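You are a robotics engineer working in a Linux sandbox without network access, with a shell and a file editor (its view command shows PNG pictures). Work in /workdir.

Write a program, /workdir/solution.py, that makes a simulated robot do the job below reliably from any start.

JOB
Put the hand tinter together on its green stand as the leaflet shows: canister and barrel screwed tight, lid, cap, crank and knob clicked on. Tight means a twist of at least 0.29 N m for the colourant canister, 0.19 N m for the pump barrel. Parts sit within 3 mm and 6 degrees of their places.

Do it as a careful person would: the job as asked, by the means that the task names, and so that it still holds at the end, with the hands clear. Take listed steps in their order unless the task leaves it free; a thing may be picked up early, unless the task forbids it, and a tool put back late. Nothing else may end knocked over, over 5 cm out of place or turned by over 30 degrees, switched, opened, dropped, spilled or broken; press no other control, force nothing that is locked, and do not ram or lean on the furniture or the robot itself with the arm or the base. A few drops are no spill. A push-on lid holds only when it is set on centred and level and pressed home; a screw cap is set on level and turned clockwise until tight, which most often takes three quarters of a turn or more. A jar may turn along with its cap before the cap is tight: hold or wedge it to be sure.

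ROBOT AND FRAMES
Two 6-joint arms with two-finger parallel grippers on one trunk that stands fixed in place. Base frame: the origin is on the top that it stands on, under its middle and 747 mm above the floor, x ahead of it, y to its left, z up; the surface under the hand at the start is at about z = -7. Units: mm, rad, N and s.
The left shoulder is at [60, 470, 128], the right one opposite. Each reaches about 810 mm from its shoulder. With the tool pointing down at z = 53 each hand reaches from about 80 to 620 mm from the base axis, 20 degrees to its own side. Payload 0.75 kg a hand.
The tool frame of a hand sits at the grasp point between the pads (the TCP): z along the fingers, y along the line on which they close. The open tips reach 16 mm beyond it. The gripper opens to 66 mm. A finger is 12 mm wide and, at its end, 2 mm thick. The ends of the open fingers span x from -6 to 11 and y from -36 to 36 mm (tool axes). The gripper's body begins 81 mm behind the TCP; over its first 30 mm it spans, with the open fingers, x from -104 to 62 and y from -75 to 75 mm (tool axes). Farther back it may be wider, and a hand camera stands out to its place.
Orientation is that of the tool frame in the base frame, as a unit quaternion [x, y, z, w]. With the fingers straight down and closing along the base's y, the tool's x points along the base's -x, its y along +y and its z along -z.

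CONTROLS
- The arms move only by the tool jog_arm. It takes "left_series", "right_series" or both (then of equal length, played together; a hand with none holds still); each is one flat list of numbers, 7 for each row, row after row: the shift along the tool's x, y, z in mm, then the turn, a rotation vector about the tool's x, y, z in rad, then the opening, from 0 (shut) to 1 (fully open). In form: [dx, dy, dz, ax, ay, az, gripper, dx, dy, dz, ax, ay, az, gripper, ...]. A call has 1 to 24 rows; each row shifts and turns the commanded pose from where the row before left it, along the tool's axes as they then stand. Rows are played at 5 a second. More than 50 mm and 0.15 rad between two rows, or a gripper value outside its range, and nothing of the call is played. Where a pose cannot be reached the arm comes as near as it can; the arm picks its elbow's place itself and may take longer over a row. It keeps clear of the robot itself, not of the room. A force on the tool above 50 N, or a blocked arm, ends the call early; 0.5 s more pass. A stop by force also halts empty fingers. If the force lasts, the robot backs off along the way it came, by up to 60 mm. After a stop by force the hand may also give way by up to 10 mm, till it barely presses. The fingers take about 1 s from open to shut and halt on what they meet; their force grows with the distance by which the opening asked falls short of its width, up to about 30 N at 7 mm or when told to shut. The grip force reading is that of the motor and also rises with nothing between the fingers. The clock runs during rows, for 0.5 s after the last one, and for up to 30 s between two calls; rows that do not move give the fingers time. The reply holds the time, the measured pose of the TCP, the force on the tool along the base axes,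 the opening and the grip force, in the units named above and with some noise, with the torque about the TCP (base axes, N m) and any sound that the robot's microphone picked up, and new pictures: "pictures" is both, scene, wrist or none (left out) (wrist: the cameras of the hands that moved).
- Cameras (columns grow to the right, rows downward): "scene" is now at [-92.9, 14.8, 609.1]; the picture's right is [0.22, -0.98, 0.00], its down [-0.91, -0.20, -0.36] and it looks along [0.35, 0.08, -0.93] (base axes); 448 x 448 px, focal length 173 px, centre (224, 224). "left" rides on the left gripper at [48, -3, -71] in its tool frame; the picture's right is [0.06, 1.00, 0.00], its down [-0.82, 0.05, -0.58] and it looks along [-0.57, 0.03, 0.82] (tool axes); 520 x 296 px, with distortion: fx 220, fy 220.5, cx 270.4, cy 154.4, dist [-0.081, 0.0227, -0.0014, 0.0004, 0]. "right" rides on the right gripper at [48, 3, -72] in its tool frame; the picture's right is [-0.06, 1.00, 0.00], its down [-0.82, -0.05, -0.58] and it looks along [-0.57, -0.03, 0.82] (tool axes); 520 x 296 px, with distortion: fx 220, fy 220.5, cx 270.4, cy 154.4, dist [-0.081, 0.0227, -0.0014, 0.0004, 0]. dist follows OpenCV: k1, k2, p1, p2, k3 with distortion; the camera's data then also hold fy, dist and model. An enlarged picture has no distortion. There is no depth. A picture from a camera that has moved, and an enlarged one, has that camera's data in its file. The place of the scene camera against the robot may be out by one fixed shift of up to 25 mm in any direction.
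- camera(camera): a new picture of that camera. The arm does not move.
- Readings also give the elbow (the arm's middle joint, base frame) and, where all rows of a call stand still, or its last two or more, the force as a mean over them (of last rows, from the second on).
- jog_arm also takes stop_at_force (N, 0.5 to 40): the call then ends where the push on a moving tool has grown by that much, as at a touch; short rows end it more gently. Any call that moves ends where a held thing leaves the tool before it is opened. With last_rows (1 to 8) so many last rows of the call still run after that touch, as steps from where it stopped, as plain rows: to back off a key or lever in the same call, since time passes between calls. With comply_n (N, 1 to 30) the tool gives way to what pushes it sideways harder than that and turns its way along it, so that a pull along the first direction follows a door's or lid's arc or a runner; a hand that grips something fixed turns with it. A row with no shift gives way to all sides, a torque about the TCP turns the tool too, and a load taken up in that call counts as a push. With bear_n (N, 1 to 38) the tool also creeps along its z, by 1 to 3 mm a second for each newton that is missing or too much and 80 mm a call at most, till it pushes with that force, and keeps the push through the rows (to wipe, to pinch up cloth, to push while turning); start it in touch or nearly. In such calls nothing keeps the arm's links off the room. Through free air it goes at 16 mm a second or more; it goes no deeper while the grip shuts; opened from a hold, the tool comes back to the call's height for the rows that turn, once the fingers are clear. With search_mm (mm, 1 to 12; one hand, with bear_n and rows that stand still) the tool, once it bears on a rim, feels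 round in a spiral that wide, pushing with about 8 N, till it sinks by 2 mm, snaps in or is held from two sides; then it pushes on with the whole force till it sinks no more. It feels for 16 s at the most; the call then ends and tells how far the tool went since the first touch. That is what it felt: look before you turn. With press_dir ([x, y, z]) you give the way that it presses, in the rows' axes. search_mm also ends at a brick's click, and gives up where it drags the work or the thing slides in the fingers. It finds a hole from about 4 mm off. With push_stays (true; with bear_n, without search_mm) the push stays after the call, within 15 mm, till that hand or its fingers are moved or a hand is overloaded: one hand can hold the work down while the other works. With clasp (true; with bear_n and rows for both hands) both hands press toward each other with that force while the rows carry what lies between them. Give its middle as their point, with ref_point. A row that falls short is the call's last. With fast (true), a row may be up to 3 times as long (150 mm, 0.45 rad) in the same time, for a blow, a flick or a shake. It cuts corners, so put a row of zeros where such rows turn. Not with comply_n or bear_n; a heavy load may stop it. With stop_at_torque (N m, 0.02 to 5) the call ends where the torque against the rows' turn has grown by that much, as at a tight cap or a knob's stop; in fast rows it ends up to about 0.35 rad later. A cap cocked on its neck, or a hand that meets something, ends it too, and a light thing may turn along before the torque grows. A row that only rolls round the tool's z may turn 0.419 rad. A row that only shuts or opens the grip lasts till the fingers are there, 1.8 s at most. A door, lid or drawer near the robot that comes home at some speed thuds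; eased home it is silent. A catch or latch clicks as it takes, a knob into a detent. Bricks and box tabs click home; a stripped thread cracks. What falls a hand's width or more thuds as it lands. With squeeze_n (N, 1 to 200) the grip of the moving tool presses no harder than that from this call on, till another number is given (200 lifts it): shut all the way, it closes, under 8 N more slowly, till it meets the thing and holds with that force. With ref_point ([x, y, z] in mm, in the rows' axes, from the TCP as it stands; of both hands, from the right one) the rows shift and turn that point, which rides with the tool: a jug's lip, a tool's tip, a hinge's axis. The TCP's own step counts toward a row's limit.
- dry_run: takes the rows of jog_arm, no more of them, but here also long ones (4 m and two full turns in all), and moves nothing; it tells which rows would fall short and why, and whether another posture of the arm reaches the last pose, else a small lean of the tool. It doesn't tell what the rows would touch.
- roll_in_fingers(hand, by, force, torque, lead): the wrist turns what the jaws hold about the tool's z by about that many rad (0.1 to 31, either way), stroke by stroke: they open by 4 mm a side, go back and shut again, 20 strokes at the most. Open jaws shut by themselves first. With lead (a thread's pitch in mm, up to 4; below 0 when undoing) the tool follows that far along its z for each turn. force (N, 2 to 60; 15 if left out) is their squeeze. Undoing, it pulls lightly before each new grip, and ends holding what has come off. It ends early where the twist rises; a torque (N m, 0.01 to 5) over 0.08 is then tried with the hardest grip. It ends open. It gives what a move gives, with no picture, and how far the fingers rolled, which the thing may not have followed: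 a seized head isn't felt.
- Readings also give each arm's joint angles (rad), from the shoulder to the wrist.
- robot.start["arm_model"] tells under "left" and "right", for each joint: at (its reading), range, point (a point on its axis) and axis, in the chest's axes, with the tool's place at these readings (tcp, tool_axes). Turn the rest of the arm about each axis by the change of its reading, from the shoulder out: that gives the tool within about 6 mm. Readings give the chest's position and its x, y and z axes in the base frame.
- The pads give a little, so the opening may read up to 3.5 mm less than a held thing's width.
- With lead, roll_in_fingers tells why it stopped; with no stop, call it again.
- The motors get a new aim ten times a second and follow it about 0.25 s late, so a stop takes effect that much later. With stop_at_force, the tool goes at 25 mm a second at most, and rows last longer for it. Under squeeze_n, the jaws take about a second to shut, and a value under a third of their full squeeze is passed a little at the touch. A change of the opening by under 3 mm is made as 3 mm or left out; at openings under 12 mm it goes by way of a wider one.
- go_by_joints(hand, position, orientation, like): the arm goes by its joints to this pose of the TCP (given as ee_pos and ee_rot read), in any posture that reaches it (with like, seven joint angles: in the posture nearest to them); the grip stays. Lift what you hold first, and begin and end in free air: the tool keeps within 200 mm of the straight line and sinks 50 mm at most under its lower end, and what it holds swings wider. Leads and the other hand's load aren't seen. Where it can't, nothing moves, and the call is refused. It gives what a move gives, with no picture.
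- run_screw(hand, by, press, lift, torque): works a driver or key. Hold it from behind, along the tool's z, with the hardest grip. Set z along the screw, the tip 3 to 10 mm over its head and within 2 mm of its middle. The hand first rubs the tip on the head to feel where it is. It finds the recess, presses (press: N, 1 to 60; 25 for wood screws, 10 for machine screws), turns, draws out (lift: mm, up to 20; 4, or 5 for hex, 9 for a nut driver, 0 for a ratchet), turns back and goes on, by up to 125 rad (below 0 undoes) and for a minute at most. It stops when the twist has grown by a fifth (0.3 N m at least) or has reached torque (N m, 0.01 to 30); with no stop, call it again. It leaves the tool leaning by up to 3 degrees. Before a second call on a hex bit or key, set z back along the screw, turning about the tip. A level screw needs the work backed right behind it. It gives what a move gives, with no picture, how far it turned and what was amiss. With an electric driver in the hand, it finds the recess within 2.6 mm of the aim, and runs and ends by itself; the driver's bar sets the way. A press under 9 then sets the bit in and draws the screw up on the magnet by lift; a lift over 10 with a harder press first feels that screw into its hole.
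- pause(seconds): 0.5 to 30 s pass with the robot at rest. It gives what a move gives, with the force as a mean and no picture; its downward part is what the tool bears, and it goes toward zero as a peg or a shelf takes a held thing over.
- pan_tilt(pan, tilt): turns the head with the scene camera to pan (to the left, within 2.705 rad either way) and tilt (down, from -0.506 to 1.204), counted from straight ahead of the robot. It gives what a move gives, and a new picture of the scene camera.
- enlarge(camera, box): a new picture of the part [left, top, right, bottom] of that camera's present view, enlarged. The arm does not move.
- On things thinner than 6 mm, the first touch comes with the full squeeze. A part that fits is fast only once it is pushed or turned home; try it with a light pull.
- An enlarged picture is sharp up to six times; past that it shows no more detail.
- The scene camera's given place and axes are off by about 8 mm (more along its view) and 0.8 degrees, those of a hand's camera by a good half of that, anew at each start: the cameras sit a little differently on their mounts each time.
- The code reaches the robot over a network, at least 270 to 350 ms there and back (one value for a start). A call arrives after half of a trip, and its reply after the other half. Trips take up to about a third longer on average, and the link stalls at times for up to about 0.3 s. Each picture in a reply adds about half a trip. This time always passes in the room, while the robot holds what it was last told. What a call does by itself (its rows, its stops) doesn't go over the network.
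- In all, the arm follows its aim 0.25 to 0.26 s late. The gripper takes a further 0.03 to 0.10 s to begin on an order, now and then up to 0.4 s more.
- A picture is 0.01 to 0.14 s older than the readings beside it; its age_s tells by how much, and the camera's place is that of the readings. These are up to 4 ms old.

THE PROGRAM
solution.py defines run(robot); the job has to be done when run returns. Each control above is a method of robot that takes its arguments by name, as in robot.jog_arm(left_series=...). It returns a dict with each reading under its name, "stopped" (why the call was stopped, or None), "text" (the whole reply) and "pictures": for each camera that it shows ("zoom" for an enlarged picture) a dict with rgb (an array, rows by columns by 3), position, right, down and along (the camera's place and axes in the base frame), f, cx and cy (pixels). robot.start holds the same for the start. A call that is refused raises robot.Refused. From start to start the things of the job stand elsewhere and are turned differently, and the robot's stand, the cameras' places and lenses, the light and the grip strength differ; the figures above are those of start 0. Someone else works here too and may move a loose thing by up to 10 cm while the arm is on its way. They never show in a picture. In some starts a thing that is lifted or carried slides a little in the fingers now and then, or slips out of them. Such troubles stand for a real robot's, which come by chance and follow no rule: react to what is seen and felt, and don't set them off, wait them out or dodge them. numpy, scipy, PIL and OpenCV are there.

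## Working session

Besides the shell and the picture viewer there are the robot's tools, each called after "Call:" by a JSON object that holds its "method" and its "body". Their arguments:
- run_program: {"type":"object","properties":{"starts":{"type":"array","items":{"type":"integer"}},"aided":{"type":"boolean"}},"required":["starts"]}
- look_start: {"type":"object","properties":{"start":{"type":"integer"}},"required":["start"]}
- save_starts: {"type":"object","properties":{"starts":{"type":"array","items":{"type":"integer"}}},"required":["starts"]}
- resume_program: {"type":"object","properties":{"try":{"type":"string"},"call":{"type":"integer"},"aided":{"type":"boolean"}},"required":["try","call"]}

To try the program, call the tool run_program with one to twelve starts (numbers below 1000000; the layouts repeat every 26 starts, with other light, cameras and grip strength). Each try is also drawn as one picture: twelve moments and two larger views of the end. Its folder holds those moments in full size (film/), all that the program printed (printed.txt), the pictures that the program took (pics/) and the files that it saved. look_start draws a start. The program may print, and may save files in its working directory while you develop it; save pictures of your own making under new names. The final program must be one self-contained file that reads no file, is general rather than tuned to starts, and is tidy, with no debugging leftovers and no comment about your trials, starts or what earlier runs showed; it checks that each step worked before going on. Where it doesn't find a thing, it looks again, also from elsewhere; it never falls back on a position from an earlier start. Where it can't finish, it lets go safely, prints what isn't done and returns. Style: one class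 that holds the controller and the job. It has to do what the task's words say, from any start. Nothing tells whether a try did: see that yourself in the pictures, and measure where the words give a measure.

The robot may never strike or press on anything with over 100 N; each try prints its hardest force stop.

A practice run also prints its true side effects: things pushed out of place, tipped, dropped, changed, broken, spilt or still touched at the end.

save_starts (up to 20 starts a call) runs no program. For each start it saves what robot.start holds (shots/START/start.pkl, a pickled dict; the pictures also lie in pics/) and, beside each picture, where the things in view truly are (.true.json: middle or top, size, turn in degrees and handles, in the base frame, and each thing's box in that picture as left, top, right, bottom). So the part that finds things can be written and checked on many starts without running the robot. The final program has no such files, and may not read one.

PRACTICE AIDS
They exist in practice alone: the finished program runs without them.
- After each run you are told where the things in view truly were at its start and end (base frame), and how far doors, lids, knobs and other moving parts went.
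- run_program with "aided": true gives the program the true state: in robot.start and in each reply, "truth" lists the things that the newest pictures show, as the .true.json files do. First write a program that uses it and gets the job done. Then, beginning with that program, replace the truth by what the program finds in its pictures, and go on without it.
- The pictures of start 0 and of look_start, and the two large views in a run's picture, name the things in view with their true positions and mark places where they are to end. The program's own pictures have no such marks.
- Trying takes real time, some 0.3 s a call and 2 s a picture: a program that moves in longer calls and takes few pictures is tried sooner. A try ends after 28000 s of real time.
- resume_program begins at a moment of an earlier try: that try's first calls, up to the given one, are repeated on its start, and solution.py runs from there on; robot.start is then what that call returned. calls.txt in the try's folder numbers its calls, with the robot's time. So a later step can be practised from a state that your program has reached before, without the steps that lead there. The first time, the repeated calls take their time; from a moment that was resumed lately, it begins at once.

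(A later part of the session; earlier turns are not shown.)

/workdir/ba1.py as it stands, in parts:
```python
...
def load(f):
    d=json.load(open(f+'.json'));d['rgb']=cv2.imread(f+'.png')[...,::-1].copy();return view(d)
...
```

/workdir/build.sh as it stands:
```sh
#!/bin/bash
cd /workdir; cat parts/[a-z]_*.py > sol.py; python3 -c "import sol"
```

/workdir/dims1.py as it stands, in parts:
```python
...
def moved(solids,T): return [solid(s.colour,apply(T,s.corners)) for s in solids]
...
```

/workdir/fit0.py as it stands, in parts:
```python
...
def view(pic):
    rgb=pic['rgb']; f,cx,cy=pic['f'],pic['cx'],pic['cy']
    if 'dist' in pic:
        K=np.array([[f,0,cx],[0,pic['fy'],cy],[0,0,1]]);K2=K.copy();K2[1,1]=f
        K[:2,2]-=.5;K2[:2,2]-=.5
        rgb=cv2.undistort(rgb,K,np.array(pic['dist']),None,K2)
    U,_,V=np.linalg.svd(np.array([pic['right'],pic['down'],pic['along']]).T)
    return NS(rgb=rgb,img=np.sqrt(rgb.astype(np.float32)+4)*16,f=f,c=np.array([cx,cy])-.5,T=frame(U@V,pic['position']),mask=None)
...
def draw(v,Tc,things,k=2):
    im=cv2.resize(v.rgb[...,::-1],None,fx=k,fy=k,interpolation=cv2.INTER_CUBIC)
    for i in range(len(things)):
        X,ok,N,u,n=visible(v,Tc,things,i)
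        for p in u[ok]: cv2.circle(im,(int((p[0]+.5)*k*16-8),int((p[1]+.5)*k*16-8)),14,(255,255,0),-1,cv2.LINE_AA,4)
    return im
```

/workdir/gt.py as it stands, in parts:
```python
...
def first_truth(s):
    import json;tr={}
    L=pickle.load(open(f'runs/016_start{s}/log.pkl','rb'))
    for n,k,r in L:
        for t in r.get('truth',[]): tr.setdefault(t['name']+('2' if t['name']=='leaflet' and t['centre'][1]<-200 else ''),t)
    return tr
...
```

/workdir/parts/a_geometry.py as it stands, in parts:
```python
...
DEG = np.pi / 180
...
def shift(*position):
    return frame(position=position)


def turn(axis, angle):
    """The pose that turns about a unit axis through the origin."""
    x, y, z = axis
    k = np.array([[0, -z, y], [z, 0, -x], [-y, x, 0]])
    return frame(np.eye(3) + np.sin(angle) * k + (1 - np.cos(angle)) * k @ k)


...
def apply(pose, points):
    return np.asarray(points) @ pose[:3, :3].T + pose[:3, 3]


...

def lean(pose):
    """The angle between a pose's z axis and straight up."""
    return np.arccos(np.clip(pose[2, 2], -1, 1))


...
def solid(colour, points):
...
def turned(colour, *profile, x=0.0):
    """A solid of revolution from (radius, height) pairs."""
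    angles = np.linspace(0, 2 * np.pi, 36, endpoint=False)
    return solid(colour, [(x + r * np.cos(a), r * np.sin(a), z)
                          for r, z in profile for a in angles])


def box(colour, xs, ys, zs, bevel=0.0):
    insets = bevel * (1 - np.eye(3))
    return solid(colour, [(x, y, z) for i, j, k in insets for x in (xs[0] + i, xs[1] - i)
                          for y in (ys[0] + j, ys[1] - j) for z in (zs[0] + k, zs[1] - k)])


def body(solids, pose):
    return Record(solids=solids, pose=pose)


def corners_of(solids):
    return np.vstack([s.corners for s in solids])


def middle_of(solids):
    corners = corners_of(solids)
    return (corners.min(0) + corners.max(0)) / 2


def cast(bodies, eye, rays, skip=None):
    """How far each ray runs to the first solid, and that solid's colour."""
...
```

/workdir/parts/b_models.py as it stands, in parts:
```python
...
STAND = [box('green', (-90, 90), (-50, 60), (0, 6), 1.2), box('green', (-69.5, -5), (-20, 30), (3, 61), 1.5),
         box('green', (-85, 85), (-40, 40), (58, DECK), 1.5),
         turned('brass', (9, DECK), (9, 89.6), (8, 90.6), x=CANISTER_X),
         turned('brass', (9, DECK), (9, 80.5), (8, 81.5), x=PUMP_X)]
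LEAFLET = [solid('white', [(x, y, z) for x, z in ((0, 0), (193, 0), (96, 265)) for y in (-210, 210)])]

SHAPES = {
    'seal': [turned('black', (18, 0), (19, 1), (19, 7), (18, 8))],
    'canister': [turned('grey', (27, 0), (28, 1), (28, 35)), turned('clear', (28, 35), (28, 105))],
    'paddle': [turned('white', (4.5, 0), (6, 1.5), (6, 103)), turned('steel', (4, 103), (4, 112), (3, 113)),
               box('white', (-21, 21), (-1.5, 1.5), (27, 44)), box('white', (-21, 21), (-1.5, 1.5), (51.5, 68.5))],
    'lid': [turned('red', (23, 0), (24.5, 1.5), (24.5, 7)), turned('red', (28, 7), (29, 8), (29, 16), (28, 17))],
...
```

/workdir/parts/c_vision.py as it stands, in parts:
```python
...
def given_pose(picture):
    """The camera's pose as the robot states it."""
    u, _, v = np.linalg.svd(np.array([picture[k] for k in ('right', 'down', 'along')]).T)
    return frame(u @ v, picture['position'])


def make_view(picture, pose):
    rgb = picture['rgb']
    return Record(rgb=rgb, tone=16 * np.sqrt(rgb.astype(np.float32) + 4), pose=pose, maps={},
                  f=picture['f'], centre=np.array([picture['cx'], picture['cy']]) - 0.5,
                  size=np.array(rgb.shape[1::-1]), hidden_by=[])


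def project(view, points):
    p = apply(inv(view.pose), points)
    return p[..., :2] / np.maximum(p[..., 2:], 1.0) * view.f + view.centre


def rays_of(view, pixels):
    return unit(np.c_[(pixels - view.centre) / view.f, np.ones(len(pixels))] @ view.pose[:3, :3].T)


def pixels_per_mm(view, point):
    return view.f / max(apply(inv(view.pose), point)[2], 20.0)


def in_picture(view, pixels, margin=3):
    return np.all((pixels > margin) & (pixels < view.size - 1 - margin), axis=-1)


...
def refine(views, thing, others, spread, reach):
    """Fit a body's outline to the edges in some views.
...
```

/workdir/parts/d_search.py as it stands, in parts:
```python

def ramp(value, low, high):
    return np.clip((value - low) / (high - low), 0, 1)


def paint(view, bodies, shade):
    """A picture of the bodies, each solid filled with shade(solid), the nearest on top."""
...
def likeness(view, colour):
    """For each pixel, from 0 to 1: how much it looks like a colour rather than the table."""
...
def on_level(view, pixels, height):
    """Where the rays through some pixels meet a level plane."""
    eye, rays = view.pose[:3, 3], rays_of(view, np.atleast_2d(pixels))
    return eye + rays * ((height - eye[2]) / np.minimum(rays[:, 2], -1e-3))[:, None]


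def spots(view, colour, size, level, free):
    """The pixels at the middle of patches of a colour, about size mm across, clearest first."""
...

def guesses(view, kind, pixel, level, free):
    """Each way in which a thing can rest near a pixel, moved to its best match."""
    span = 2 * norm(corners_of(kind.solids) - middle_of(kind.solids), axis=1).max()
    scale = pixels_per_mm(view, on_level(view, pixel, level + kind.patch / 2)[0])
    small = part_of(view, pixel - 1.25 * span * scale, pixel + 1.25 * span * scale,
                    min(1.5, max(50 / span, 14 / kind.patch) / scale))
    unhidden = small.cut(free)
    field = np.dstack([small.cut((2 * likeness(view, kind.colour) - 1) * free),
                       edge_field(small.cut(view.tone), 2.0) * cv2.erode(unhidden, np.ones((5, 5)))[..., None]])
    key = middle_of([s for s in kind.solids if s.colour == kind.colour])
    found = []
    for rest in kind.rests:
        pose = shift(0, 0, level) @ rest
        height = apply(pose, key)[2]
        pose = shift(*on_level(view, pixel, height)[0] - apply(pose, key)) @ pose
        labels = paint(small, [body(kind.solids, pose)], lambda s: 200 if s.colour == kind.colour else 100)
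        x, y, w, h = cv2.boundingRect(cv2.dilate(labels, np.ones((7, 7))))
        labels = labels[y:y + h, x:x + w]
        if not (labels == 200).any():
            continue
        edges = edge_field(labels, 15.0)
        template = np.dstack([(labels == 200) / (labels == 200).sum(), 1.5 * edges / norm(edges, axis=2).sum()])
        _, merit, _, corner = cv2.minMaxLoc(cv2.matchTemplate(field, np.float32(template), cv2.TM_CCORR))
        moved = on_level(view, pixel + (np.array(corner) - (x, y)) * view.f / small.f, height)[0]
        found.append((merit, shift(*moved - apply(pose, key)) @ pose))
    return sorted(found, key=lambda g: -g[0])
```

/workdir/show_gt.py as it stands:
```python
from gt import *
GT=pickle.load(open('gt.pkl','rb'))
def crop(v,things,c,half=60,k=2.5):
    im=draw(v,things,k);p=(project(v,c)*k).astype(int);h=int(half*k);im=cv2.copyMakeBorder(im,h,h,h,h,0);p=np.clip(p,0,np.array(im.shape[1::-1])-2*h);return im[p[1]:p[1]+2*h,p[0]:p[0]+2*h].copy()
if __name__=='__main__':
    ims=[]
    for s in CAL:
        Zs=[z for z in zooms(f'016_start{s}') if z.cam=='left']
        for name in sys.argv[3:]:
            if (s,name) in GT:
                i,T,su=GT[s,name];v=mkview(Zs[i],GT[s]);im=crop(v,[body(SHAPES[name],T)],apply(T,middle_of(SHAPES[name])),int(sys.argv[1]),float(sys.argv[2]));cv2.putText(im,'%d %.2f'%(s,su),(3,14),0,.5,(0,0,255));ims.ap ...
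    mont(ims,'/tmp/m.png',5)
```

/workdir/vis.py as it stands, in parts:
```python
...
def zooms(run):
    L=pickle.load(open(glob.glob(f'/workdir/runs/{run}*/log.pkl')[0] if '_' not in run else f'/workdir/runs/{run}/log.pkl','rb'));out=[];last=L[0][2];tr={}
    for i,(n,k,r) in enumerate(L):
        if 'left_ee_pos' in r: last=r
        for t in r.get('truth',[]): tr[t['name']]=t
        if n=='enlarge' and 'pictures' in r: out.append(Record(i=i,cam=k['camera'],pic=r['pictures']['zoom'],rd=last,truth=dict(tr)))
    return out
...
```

View /tmp/m.png

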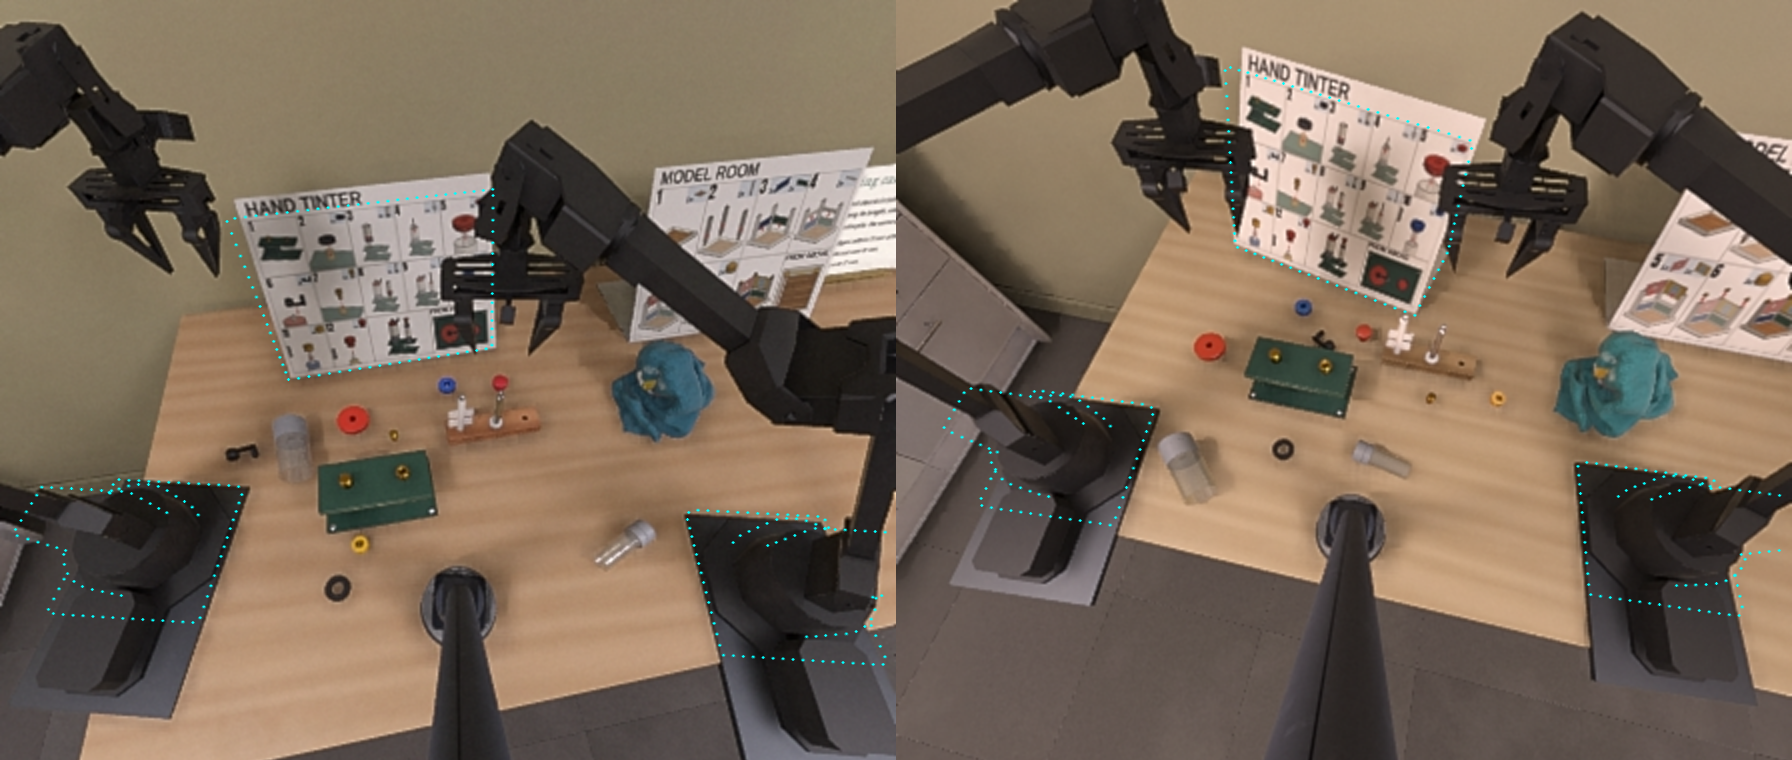

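View /tmp/n.png

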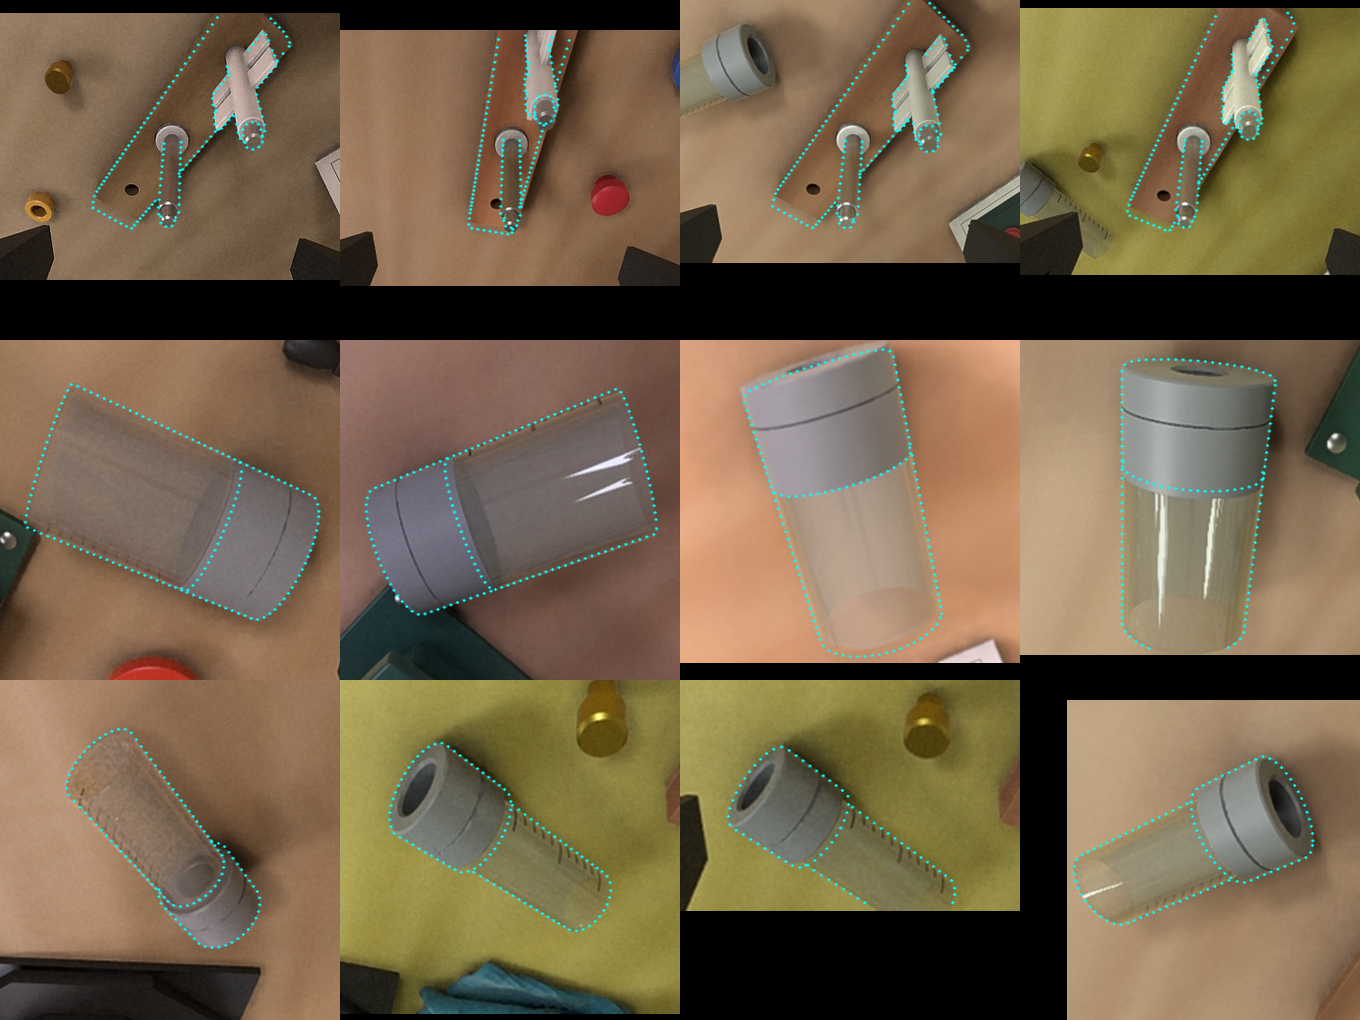

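```bash
cd /workdir && python3 - <<'E'
p='parts/b_models.py';s=open(p).read()
s=s.replace("((0, 0), (193, 0), (96, 265)) for y in (-210, 210)])]\n","""((0, 0), (193, 0), (135, 265)) for y in (-210, 210)])]
RACK = [box('wood', (-90, 90), (-20, 20), (0, 20), 1)]
RACK_PLACES = {'paddle': shift(-65, 0, 4), 'plunger': shift(0, 0, 4)}
POLE = [turned('black', (56, -10), (56, 60)), turned('black', (40, 60), (40, 125)), turned('black', (22, 125), (22, 540))]
ARM_FOOT = [box('black', (-260, 106), (-106, 106), (-12, 0)), box('black', (-230, 0), (-55, 55), (0, 70)),
            turned('black', (102, 0), (102, 22), (78, 30)), turned('black', (78, 0), (78, 80), (62, 160))]
""")
s=s.replace("(28, 35)), turned('clear', (28, 35)","(28, 35.5)), turned('clear', (28, 35.5)")
s+='''

def resting(solids, tilt, roll=0):
    """The pose in which solids, tipped and rolled by so many degrees, touch the ground."""
    pose = turn(Y, tilt * DEG) @ turn(X, roll * DEG)
    return shift(0, 0, -apply(pose, corners_of(solids))[:, 2].min()) @ pose


def kind_of(solids, colour, patch, *attitudes, step=12):
    """What to look for: a patch of colour so many mm wide, and the ways the thing can rest."""
    is_round = np.ptp(corners_of(solids), axis=0)[:2].std() < 0.1
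    rests = [resting(solids, *np.atleast_1d(a)) for a in attitudes]
    return Record(solids=solids, colour=colour, patch=patch, is_round=is_round,
                  rests=[turn(Z, yaw * DEG) @ rest for rest in rests
                         for yaw in range(0, 360, 360 if is_round and abs(rest[2, 2]) > 0.99 else step)])


FULL_RACK = RACK + [s for name, place in RACK_PLACES.items() for s in moved(SHAPES[name], place)]
KINDS = {
    'stand': kind_of(STAND, 'green', 80, 0, step=6),
    'leaflet': kind_of(LEAFLET, 'white', 250, 0, step=5),
    'rack': kind_of(FULL_RACK, 'white', 25, 0, step=4),
    'seal': kind_of(SHAPES['seal'], 'black', 36, 0),
    'canister': kind_of(SHAPES['canister'], 'grey', 45, 0, 90, 180, step=8),
    'paddle': kind_of(SHAPES['paddle'], 'white', 35, (14, 90), (-14, 90), step=8),
    'lid': kind_of(SHAPES['lid'], 'red', 50, 0, 180),
    'crank': kind_of(SHAPES['crank'], 'black', 30, 0, (8, 90), (8, -90)),
    'valve': kind_of(SHAPES['valve'], 'brass', 17, 0, 90, 180, step=20),
    'barrel': kind_of(SHAPES['barrel'], 'grey', 32, 0, 92.6, 180, step=8),
    'plunger': kind_of(SHAPES['plunger'], 'white', 20, 0, 93.8, step=5),
    'cap': kind_of(SHAPES['cap'], 'blue', 30, 0, 90, 180, step=20),
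    'collar': kind_of(SHAPES['collar'], 'yellow', 23, 0, 90, step=20),
    'knob': kind_of(SHAPES['knob'], 'red', 28, 0, 70, 90, 180, step=20),
}

'''
open(p,'w').write(s)
p='parts/a_geometry.py';s=open(p).read()
s=s.replace('''def body(solids, pose):''','''def moved(solids, pose):
    return [solid(s.colour, apply(pose, s.corners)) for s in solids]


def body(solids, pose):''')
open(p,'w').write(s)
p='parts/c_vision.py';s=open(p).read()
s=s.replace('''def project(view, points):''','''def stitch(pictures):
    """One picture from overlapping enlargements of the same view."""
    f = max(p['f'] for p in pictures)
    corners = np.array([(np.array([(0, 0), p['rgb'].shape[1::-1]]) - (p['cx'], p['cy'])) * f / p['f'] for p in pictures])
    low, total = corners[:, 0].min(0), 0
    size = np.int32(corners[:, 1].max(0) - low).tolist()
    for p, corner in zip(pictures, corners[:, 0]):
        fade = np.outer(*(np.hanning(n) + 1e-3 for n in p['rgb'].shape[:2]))
        warp = np.c_[np.eye(2) * f / p['f'], corner - low + (f / p['f'] - 1) / 2]
        total = total + cv2.warpAffine(np.float32(np.dstack([p['rgb'] * fade[..., None], fade])), warp, size)
    return {**pictures[0], 'rgb': np.uint8(total[..., :3] / (total[..., 3:] + 1e-12)), 'f': f, 'cx': -low[0], 'cy': -low[1]}


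def project(view, points):''')
open(p,'w').write(s)
p='parts/d_search.py';s=open(p).read().rstrip('\n')+'\n'
s+='''

def unmasked(view, colour, others):
    """For each pixel: 0 where a known thing might be mistaken for the colour, else 1."""
    alike = next((group for group in LOOK_ALIKE if colour in group[0]), ((), ()))[1]
    masks = [body([s for s in b.solids if s.colour in (colour, *alike, 'teal') or b.solids is LEAFLET], b.pose)
             for b in others]
    mask = paint(view, masks + view.hidden_by, lambda s: 1)
    return np.float32(cv2.dilate(mask, np.ones((5, 5))) == 0) * (view.rgb.max(2) > 0)


def contrast(view, thing, colour, others):
    """How much more the thing has its colour than what lies round it."""
    flat = project(view, apply(thing.pose, corners_of([s for s in thing.solids if s.colour == colour])))
    margin = 0.2 * np.ptp(flat, axis=0).mean()
    grid = np.meshgrid(*np.linspace(flat.min(0) - margin, flat.max(0) + margin, 28).T)
    pixels = np.stack(grid, -1).reshape(-1, 2)
    pixels = pixels[in_picture(view, pixels)]
    eye, rays = view.pose[:3, 3], rays_of(view, pixels)
    depth, own = cast([thing], eye, rays)
    other, _ = cast(others + view.hidden_by, eye, rays)
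    like = likeness(view, colour)[tuple(np.int32(pixels + 0.5).T[::-1])]
    inside, outside = like[(own == colour) & (depth < other)], like[np.isinf(depth) & np.isinf(other)]
    return inside.sum() / (len(inside) + 5) - outside.sum() / (len(outside) + 5)


def sightings(view, name, pixel, levels, others, free, sure_of_height=2.0):
    """The fits of a thing that rests near a pixel, each with a rating from 0 to 1."""
    kind, fits = KINDS[name], []
    for level in levels:
        for _, pose in guesses(view, kind, pixel, level, free)[:3]:
            reach = max(3.5, 3 / pixels_per_mm(view, pose[:3, 3]))
            fit = refine([view], body(kind.solids, pose), others, [8, 8, sure_of_height, 0.005, 0.005, 0.15], reach)
            fit.name, fit.place = name, apply(fit.pose, middle_of(kind.solids))
            fit.contrast = contrast(view, fit, kind.colour, others)
            fit.rating = fit.support * ramp(fit.contrast, 0, 0.7) * ramp(fit.shown, 0.05, 0.5)
            fits.append(fit)
    return fits

'''
s=s.replace('''def ramp(value''','''LOOK_ALIKE = [(('brass', 'yellow'), ('brass', 'yellow', 'wood', 'steel')), (('black',), ('green',)),
              (('grey', 'white'), ('grey', 'white', 'black', 'clear', 'steel')), (('red',), ('wood',))]


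def ramp(value''')
open(p,'w').write(s)
E
./build.sh; cat > det0.py <<'E'
from show_gt import *
FIX=[body(POLE,np.eye(4))]+[body(ARM_FOOT,shift(60,y,0)) for y in(470,-470)]
def scene(s):
    L=pickle.load(open(f'runs/016_start{s}/log.pkl','rb'));wide=[r for n,k,r in L if n=='pan_tilt'][0]['pictures']['scene']
    p=stitch([z.pic for z in zooms(f'016_start{s}')[:6]]);return make_view(wide,given_pose(wide)),make_view(p,given_pose(p))
def cands(v,name,others,n=5,level=-5):
    K=KINDS[name];free=unmasked(v,K.colour,others);out=[]
    for p in spots(v,K.colour,K.patch,level,free)[:n]:
        f=sightings(v,name,p,[level],others,free,6)
        if f: out.append(max(f,key=lambda f:f.rating))
    return sorted(out,key=lambda f:-f.rating)
def fmt(f,c): return '%.2f(%.2f %.2f %.2f)d%.0f'%(f.rating,f.support,f.contrast,f.shown,norm((f.place-c)[:2]))
if __name__=='__main__':
    for s in range(1,13):
        w,v=scene(s);tr=first_truth(s);t=time.time()
        print(s,'leaf',[fmt(f,min([tr[k]['centre'] for k in tr if 'leaflet' in k],key=lambda c:norm(f.place-c))) for f in cands(w,'leaflet',FIX,6)])
        l=[f for f in cands(w,'leaflet',FIX,6)[:2]]
        print('  stand',[fmt(f,0) for f in cands(v,'stand',FIX+l,3)],'rack',[fmt(f,tr['pump plunger']['centre']) for f in cands(v,'rack',FIX+l,4)],'%.0fs'%(time.time()-t))
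E
python3 det0.py
```

```text
1 leaf ['0.78(0.78 0.83 0.76)d67', '0.12(0.39 0.45 0.27)d912', '0.08(0.19 0.29 0.82)d165']
  stand ['0.41(0.41 0.86 1.00)d250', '0.00(0.00 -0.07 0.00)d567'] rack ['0.20(0.20 0.76 0.72)d341', '0.16(0.16 0.80 0.78)d332', '0.16(0.16 0.72 1.00)d359', '0.00(0.34 0.00 0.21)d270'] 4s
2 leaf ['0.55(0.60 0.64 0.85)d131', '0.16(0.30 0.36 0.82)d227', '0.15(0.39 0.50 0.29)d861']
  stand ['0.76(0.76 0.89 1.00)d252', '0.00(0.00 -0.05 0.00)d646'] rack ['0.36(0.40 0.63 0.83)d498', '0.18(0.28 0.45 0.92)d370', '0.13(0.17 0.56 0.93)d446', '0.13(0.17 0.54 0.91)d450'] 4s
3 leaf ['0.79(0.79 0.78 0.78)d9', '0.16(0.21 0.61 0.44)d887', '0.14(0.34 0.29 1.00)d164', '0.12(0.23 0.35 0.75)d214', '0.05(0.23 0.36 0.25)d979']
  stand ['0.91(0.91 0.87 0.83)d254'] rack ['0.18(0.18 0.77 0.59)d348', '0.12(0.13 0.63 1.00)d278', '0.10(0.12 0.62 1.00)d285', '0.00(0.09 -0.04 1.00)d728'] 5s
4 leaf ['0.82(0.82 0.84 0.85)d32', '0.44(0.44 0.72 0.77)d733', '0.12(0.28 0.68 0.25)d959', '0.04(0.35 0.41 0.14)d1028']
  stand ['0.48(0.48 0.92 1.00)d221'] rack ['0.19(0.19 0.70 0.89)d302', '0.16(0.16 0.71 0.91)d300', '0.08(0.10 0.55 1.00)d386', '0.00(0.22 -0.15 0.17)d398'] 4s
5 leaf ['0.74(0.74 0.81 1.00)d7', '0.68(0.68 0.70 0.54)d894', '0.29(0.72 0.50 0.30)d836']
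  stand ['0.91(0.91 0.92 1.00)d221', '0.09(0.37 0.31 0.30)d577'] rack ['0.23(0.23 0.80 0.53)d282', '0.18(0.19 0.65 0.53)d283', '0.00(0.11 -0.05 1.00)d585', '0.00(0.32 0.00 0.17)d377'] 4s
6 leaf ['0.78(0.78 0.84 0.78)d723', '0.54(0.55 0.68 0.59)d125', '0.15(0.24 0.42 0.63)d1594', '0.05(0.35 0.11 0.48)d1855', '0.04(0.31 0.15 0.32)d1614']
  stand ['0.87(0.87 0.90 1.00)d373'] rack ['0.69(0.69 0.77 0.63)d15', '0.30(0.31 0.69 0.72)d38', '0.11(0.14 0.54 1.00)d110', '0.00(0.22 -0.00 0.26)d375'] 5s
7 leaf ['0.68(0.68 0.74 0.54)d40', '0.64(0.64 0.79 1.00)d808', '0.13(0.70 0.41 0.19)d1666', '0.12(0.29 0.55 0.29)d1630', '0.03(0.15 0.19 0.36)d922', '0.00(0.15 0.05 0.21)d1474']
  stand ['0.69(0.69 0.90 1.00)d364', '0.00(0.00 0.00 0.22)d749'] rack ['0.71(0.71 0.91 0.65)d26', '0.70(0.70 0.91 0.65)d25', '0.65(0.65 0.89 0.65)d25', '0.10(0.11 0.60 1.00)d507'] 5s
8 leaf ['0.67(0.67 0.77 0.76)d20', '0.46(0.69 0.63 0.38)d104', '0.20(0.46 0.52 0.31)d911', '0.09(0.26 0.39 0.34)d969', '0.08(0.16 0.41 0.41)d947', '0.03(0.20 0.26 0.25)d1048']
  stand ['0.90(0.90 0.82 1.00)d293', '0.07(0.38 0.44 0.19)d517'] rack ['0.16(0.16 0.81 0.52)d416', '0.13(0.13 0.69 1.00)d493', '0.10(0.11 0.63 0.57)d431', '0.00(0.11 -0.02 1.00)d746'] 5s
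9 leaf ['0.81(0.81 0.86 0.76)d677', '0.43(0.43 0.71 0.66)d119', '0.12(0.64 0.30 0.25)d1711']
  stand ['0.91(0.91 0.88 1.00)d304'] rack ['0.20(0.20 0.73 1.00)d379', '0.19(0.19 0.73 1.00)d367', '0.02(0.05 0.22 0.99)d685', '0.01(0.06 0.16 1.00)d696'] 4s
10 leaf ['0.64(0.64 0.71 1.00)d32', '0.20(0.38 0.38 0.75)d248', '0.10(0.30 0.24 0.70)d316']
  stand ['0.93(0.93 0.89 1.00)d330'] rack ['0.25(0.51 0.75 0.27)d593', '0.16(0.18 0.63 0.62)d286', '0.12(0.12 0.66 1.00)d381', '0.11(0.12 0.60 1.00)d379'] 4s
11 leaf ['0.75(0.75 0.86 0.75)d29', '0.57(0.63 0.72 0.46)d97', '0.20(0.25 0.55 0.74)d957', '0.14(0.16 0.60 0.74)d993', '0.03(0.23 0.12 0.38)d980', '0.00(0.01 0.24 0.75)d982']
  stand ['0.92(0.92 0.91 1.00)d312'] rack ['0.24(0.32 0.53 0.67)d330', '0.18(0.21 0.78 0.44)d182', '0.15(0.17 0.62 0.64)d335', '0.04(0.07 0.54 0.36)d782'] 5s
12 leaf ['0.63(0.64 0.69 0.84)d53', '0.37(0.55 0.47 0.65)d151', '0.10(0.68 0.27 0.23)d1037', '0.03(0.60 0.12 0.16)d1072']
  stand ['0.89(0.89 0.85 1.00)d372', '0.09(0.23 0.27 0.51)d481'] rack ['0.78(0.79 0.82 0.49)d21', '0.76(0.78 0.82 0.49)d21', '0.36(0.37 0.69 0.58)d326', '0.22(0.27 0.59 0.50)d14'] 5s
```

```bash
cd /workdir && python3 - <<'E'
p='parts/b_models.py';s=open(p).read()
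s=s.replace("def kind_of(solids, colour, patch, *attitudes, step=12):","def kind_of(solids, colour, patch, *attitudes, step=12, sweep=180):")
s=s.replace("for yaw in range(0, 360, 360 if","for yaw in range(-sweep, sweep, 360 if")
s=s.replace("250, 0, step=5)","250, 0, step=4, sweep=60)")
s=s.replace("FULL_RACK = RACK + [s for name, place in RACK_PLACES.items() for s in moved(SHAPES[name], place)]",
"FULL_RACK = RACK + moved(SHAPES['paddle'], RACK_PLACES['paddle']) + moved(SHAPES['plunger'][1:], RACK_PLACES['plunger'])")
open(p,'w').write(s)
p='parts/d_search.py';s=open(p).read()
s=s.replace('''def guesses(view, kind, pixel, level, free):
    """Each way in which a thing can rest near a pixel, moved to its best match."""''','''def guesses(view, kind, pixel, level, free, rounds=3):
    """The likeliest distinct poses of a thing that rests near a pixel."""''')
s=s.replace('''        moved = on_level(view, pixel + (np.array(corner) - (x, y)) * view.f / small.f, height)[0]
        found.append((merit, shift(*moved - apply(pose, key)) @ pose))
    return sorted(found, key=lambda g: -g[0])
''','''        place = on_level(view, pixel + (np.array(corner) - (x, y)) * view.f / small.f, height)[0]
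        found.append((merit, shift(*place - apply(pose, key)) @ pose))
    distinct = []
    for _, pose in sorted(found, key=lambda g: -g[0]):
        if len(distinct) < 3 and all(angle_between(pose, other) > 25 * DEG for other in distinct):
            distinct.append(pose)
    better = project(view, apply(distinct[0], key)) if distinct else pixel
    if rounds > 1 and norm(better - pixel) > 0.025 * view.f:
        return guesses(view, kind, better, level, free, rounds - 1)
    return distinct
''')
s=s.replace("for _, pose in guesses(view, kind, pixel, level, free)[:3]:","for pose in guesses(view, kind, pixel, level, free):")
open(p,'w').write(s)
p='parts/a_geometry.py';s=open(p).read()
s=s.replace('''def lean(pose):''','''def angle_between(a, b):
    return np.arccos(np.clip(((a[:3, :3] * b[:3, :3]).sum() - 1) / 2, -1, 1))


def lean(pose):''')
open(p,'w').write(s)
E
./build.sh; sed -i "s/cands(w,'leaflet',FIX,6)\[:2\]\]/cands(w,'leaflet',FIX,6) if f.rating>.4]/" det0.py; python3 det0.py
```

```text
1 leaf ['0.62(0.62 0.81 0.75)d74', '0.19(0.47 0.46 0.32)d975', '0.17(0.45 0.43 0.33)d978']
  stand ['0.31(0.31 0.89 1.00)d248', '0.00(0.00 0.00 0.00)d614'] rack ['0.14(0.15 0.64 1.00)d366', '0.09(0.15 0.41 0.90)d462', '0.08(0.11 0.47 0.96)d308', '0.08(0.11 0.46 0.96)d307'] 6s
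2 leaf ['0.54(0.54 0.72 0.81)d43', '0.52(0.52 0.71 0.81)d46', '0.17(0.48 0.52 0.26)d874']
  stand ['0.76(0.76 0.89 1.00)d252'] rack ['0.27(0.27 0.81 0.55)d294', '0.22(0.22 0.69 0.89)d407', '0.20(0.21 0.66 0.89)d407', '0.19(0.21 0.63 0.88)d407'] 7s
3 leaf ['0.81(0.81 0.77 0.78)d25', '0.73(0.73 0.75 0.77)d9', '0.65(0.65 0.77 0.78)d12', '0.24(0.29 0.58 0.50)d869', '0.21(0.25 0.62 0.48)d864']
  stand ['0.90(0.90 0.87 0.83)d254'] rack ['0.33(0.33 0.79 0.51)d288', '0.13(0.14 0.66 1.00)d266', '0.12(0.12 0.70 1.00)d267', '0.00(0.10 0.00 1.00)d708'] 7s
4 leaf ['0.82(0.82 0.84 0.85)d32', '0.36(0.45 0.73 0.41)d732', '0.10(0.28 0.58 0.25)d951', '0.09(0.27 0.66 0.21)d968']
  stand ['0.48(0.48 0.92 1.00)d221'] rack ['0.13(0.14 0.61 0.73)d334', '0.12(0.14 0.59 0.74)d334', '0.08(0.10 0.51 1.00)d368', '0.06(0.14 0.30 0.47)d273'] 5s
5 leaf ['0.74(0.74 0.81 1.00)d7', '0.68(0.68 0.70 0.54)d894', '0.14(0.31 0.57 0.30)d861']
  stand ['0.91(0.91 0.92 1.00)d221', '0.09(0.35 0.33 0.30)d577'] rack ['0.34(0.54 0.44 0.53)d287', '0.33(0.41 0.72 0.42)d624', '0.28(0.53 0.37 0.52)d288', '0.11(0.19 0.43 0.47)d258'] 7s
6 leaf ['0.78(0.78 0.84 0.78)d723', '0.60(0.74 0.71 0.41)d16', '0.12(0.19 0.43 0.66)d1588', '0.10(0.22 0.33 0.93)d1462', '0.10(0.17 0.41 0.67)d1593']
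  stand ['0.87(0.87 0.90 1.00)d373'] rack ['0.70(0.70 0.84 0.64)d14', '0.69(0.69 0.85 0.64)d13', '0.67(0.67 0.88 0.60)d8', '0.00(0.14 0.00 0.58)d358'] 7s
7 leaf ['0.66(0.66 0.78 1.00)d813', '0.65(0.65 0.72 0.53)d42', '0.20(0.50 0.54 0.27)d1665', '0.19(0.48 0.60 0.26)d1672', '0.19(0.46 0.57 0.27)d1670', '0.04(0.21 0.15 0.40)d916']
  stand ['0.69(0.69 0.90 1.00)d364', '0.00(0.01 -0.04 0.06)d760'] rack ['0.71(0.71 0.93 0.65)d26', '0.71(0.71 0.93 0.65)d26', '0.12(0.15 0.57 0.94)d421', '0.09(0.11 0.61 1.00)d509'] 7s
8 leaf ['0.67(0.67 0.77 0.76)d20', '0.20(0.37 0.58 0.35)d92', '0.18(0.76 0.40 0.24)d1051', '0.12(0.58 0.31 0.26)d1038', '0.12(0.58 0.31 0.25)d1038', '0.11(0.60 0.30 0.25)d1039']
  stand ['0.90(0.90 0.82 1.00)d293', '0.08(0.39 0.49 0.19)d513'] rack ['0.41(0.44 0.66 0.49)d435', '0.40(0.43 0.66 0.49)d435', '0.11(0.15 0.54 1.00)d480', '0.04(0.16 0.17 0.62)d756'] 8s
9 leaf ['0.81(0.81 0.83 0.76)d672', '0.60(0.68 0.71 0.45)d9', '0.13(0.67 0.30 0.26)d1718']
  stand ['0.91(0.91 0.88 1.00)d304'] rack ['0.19(0.19 0.68 1.00)d363', '0.16(0.17 0.64 1.00)d369', '0.03(0.22 0.08 1.00)d632', '0.01(0.03 0.16 1.00)d586'] 6s
10 leaf ['0.78(0.78 0.73 0.99)d18', '0.77(0.77 0.73 1.00)d18', '0.76(0.76 0.73 1.00)d18']
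  stand ['0.93(0.93 0.89 1.00)d330'] rack ['0.12(0.14 0.60 1.00)d358', '0.12(0.14 0.60 1.00)d358', '0.12(0.13 0.75 0.47)d575', '0.11(0.13 0.60 1.00)d357'] 7s
11 leaf ['0.69(0.69 0.82 0.73)d16', '0.57(0.62 0.72 0.47)d98', '0.30(0.37 0.57 0.77)d914', '0.29(0.37 0.56 0.77)d904', '0.29(0.35 0.58 0.75)d912', '0.27(0.34 0.56 0.77)d906']
  stand ['0.92(0.92 0.91 1.00)d312'] rack ['0.16(0.23 0.75 0.37)d193', '0.04(0.05 0.49 0.86)d718'] 5s
12 leaf ['0.64(0.66 0.69 0.83)d60', '0.25(0.53 0.46 0.38)d41', '0.14(0.77 0.37 0.21)d1054', '0.14(0.70 0.39 0.21)d1055']
  stand ['0.64(0.64 0.82 1.00)d377', '0.10(0.27 0.28 0.48)d490'] rack ['0.77(0.78 0.87 0.49)d21', '0.77(0.78 0.87 0.49)d21', '0.49(0.49 0.77 0.56)d446', '0.34(0.34 0.74 0.59)d448'] 7s
```

```bash
cd /workdir && rm /tmp/m.png; cat > /tmp/a.py <<'E'
import sys;sys.path.insert(0,'/workdir')
import os;os.chdir('/workdir')
from det0 import *
ims=[]
for s in(1,2,4):
    w,v=scene(s);l=cands(w,'leaflet',FIX,6)[:1];st=cands(v,'stand',FIX+l,1)
    print(s,l[0].pose[:3,3],st[0].pose[:3,3],CAL[s][24:34],v.size)
    ims+=[draw(w,l,1.5)[:400,120:520],crop(v,st,st[0].place,170,400/340),cv2.resize(np.uint8(np.dstack([likeness(v,'white'),likeness(v,'white'),unmasked(v,'white',FIX+l)*.5])*255),(600,400),interpolation=cv2.INTER_AREA)]
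cv2.imwrite('/tmp/m.png',np.vstack([np.hstack([i[:398] for i in ims[k:k+3]]) for k in(0,3,6)]))
E
python3 /tmp/a.py
```

```text
1 [543.14  30.66  -3.88] [200.43 139.    -3.16] [  5.42  25.45  10.18   0.01   0.01  -0.01 185.38 127.14  -5.38  -1.59] [1344 1033]
2 [542.19 112.05  -0.65] [204.36 140.15   0.77] [  7.76  11.    20.15   0.    -0.    -0.01 196.48 129.21  -4.48  -1.48] [1356 1045]
4 [483.31 172.27   0.44] [165.89 139.6    1.39] [ -4.85   4.69  13.47   0.     0.01   0.02 165.65 135.65  -4.52  -1.34] [1344 1036]
```

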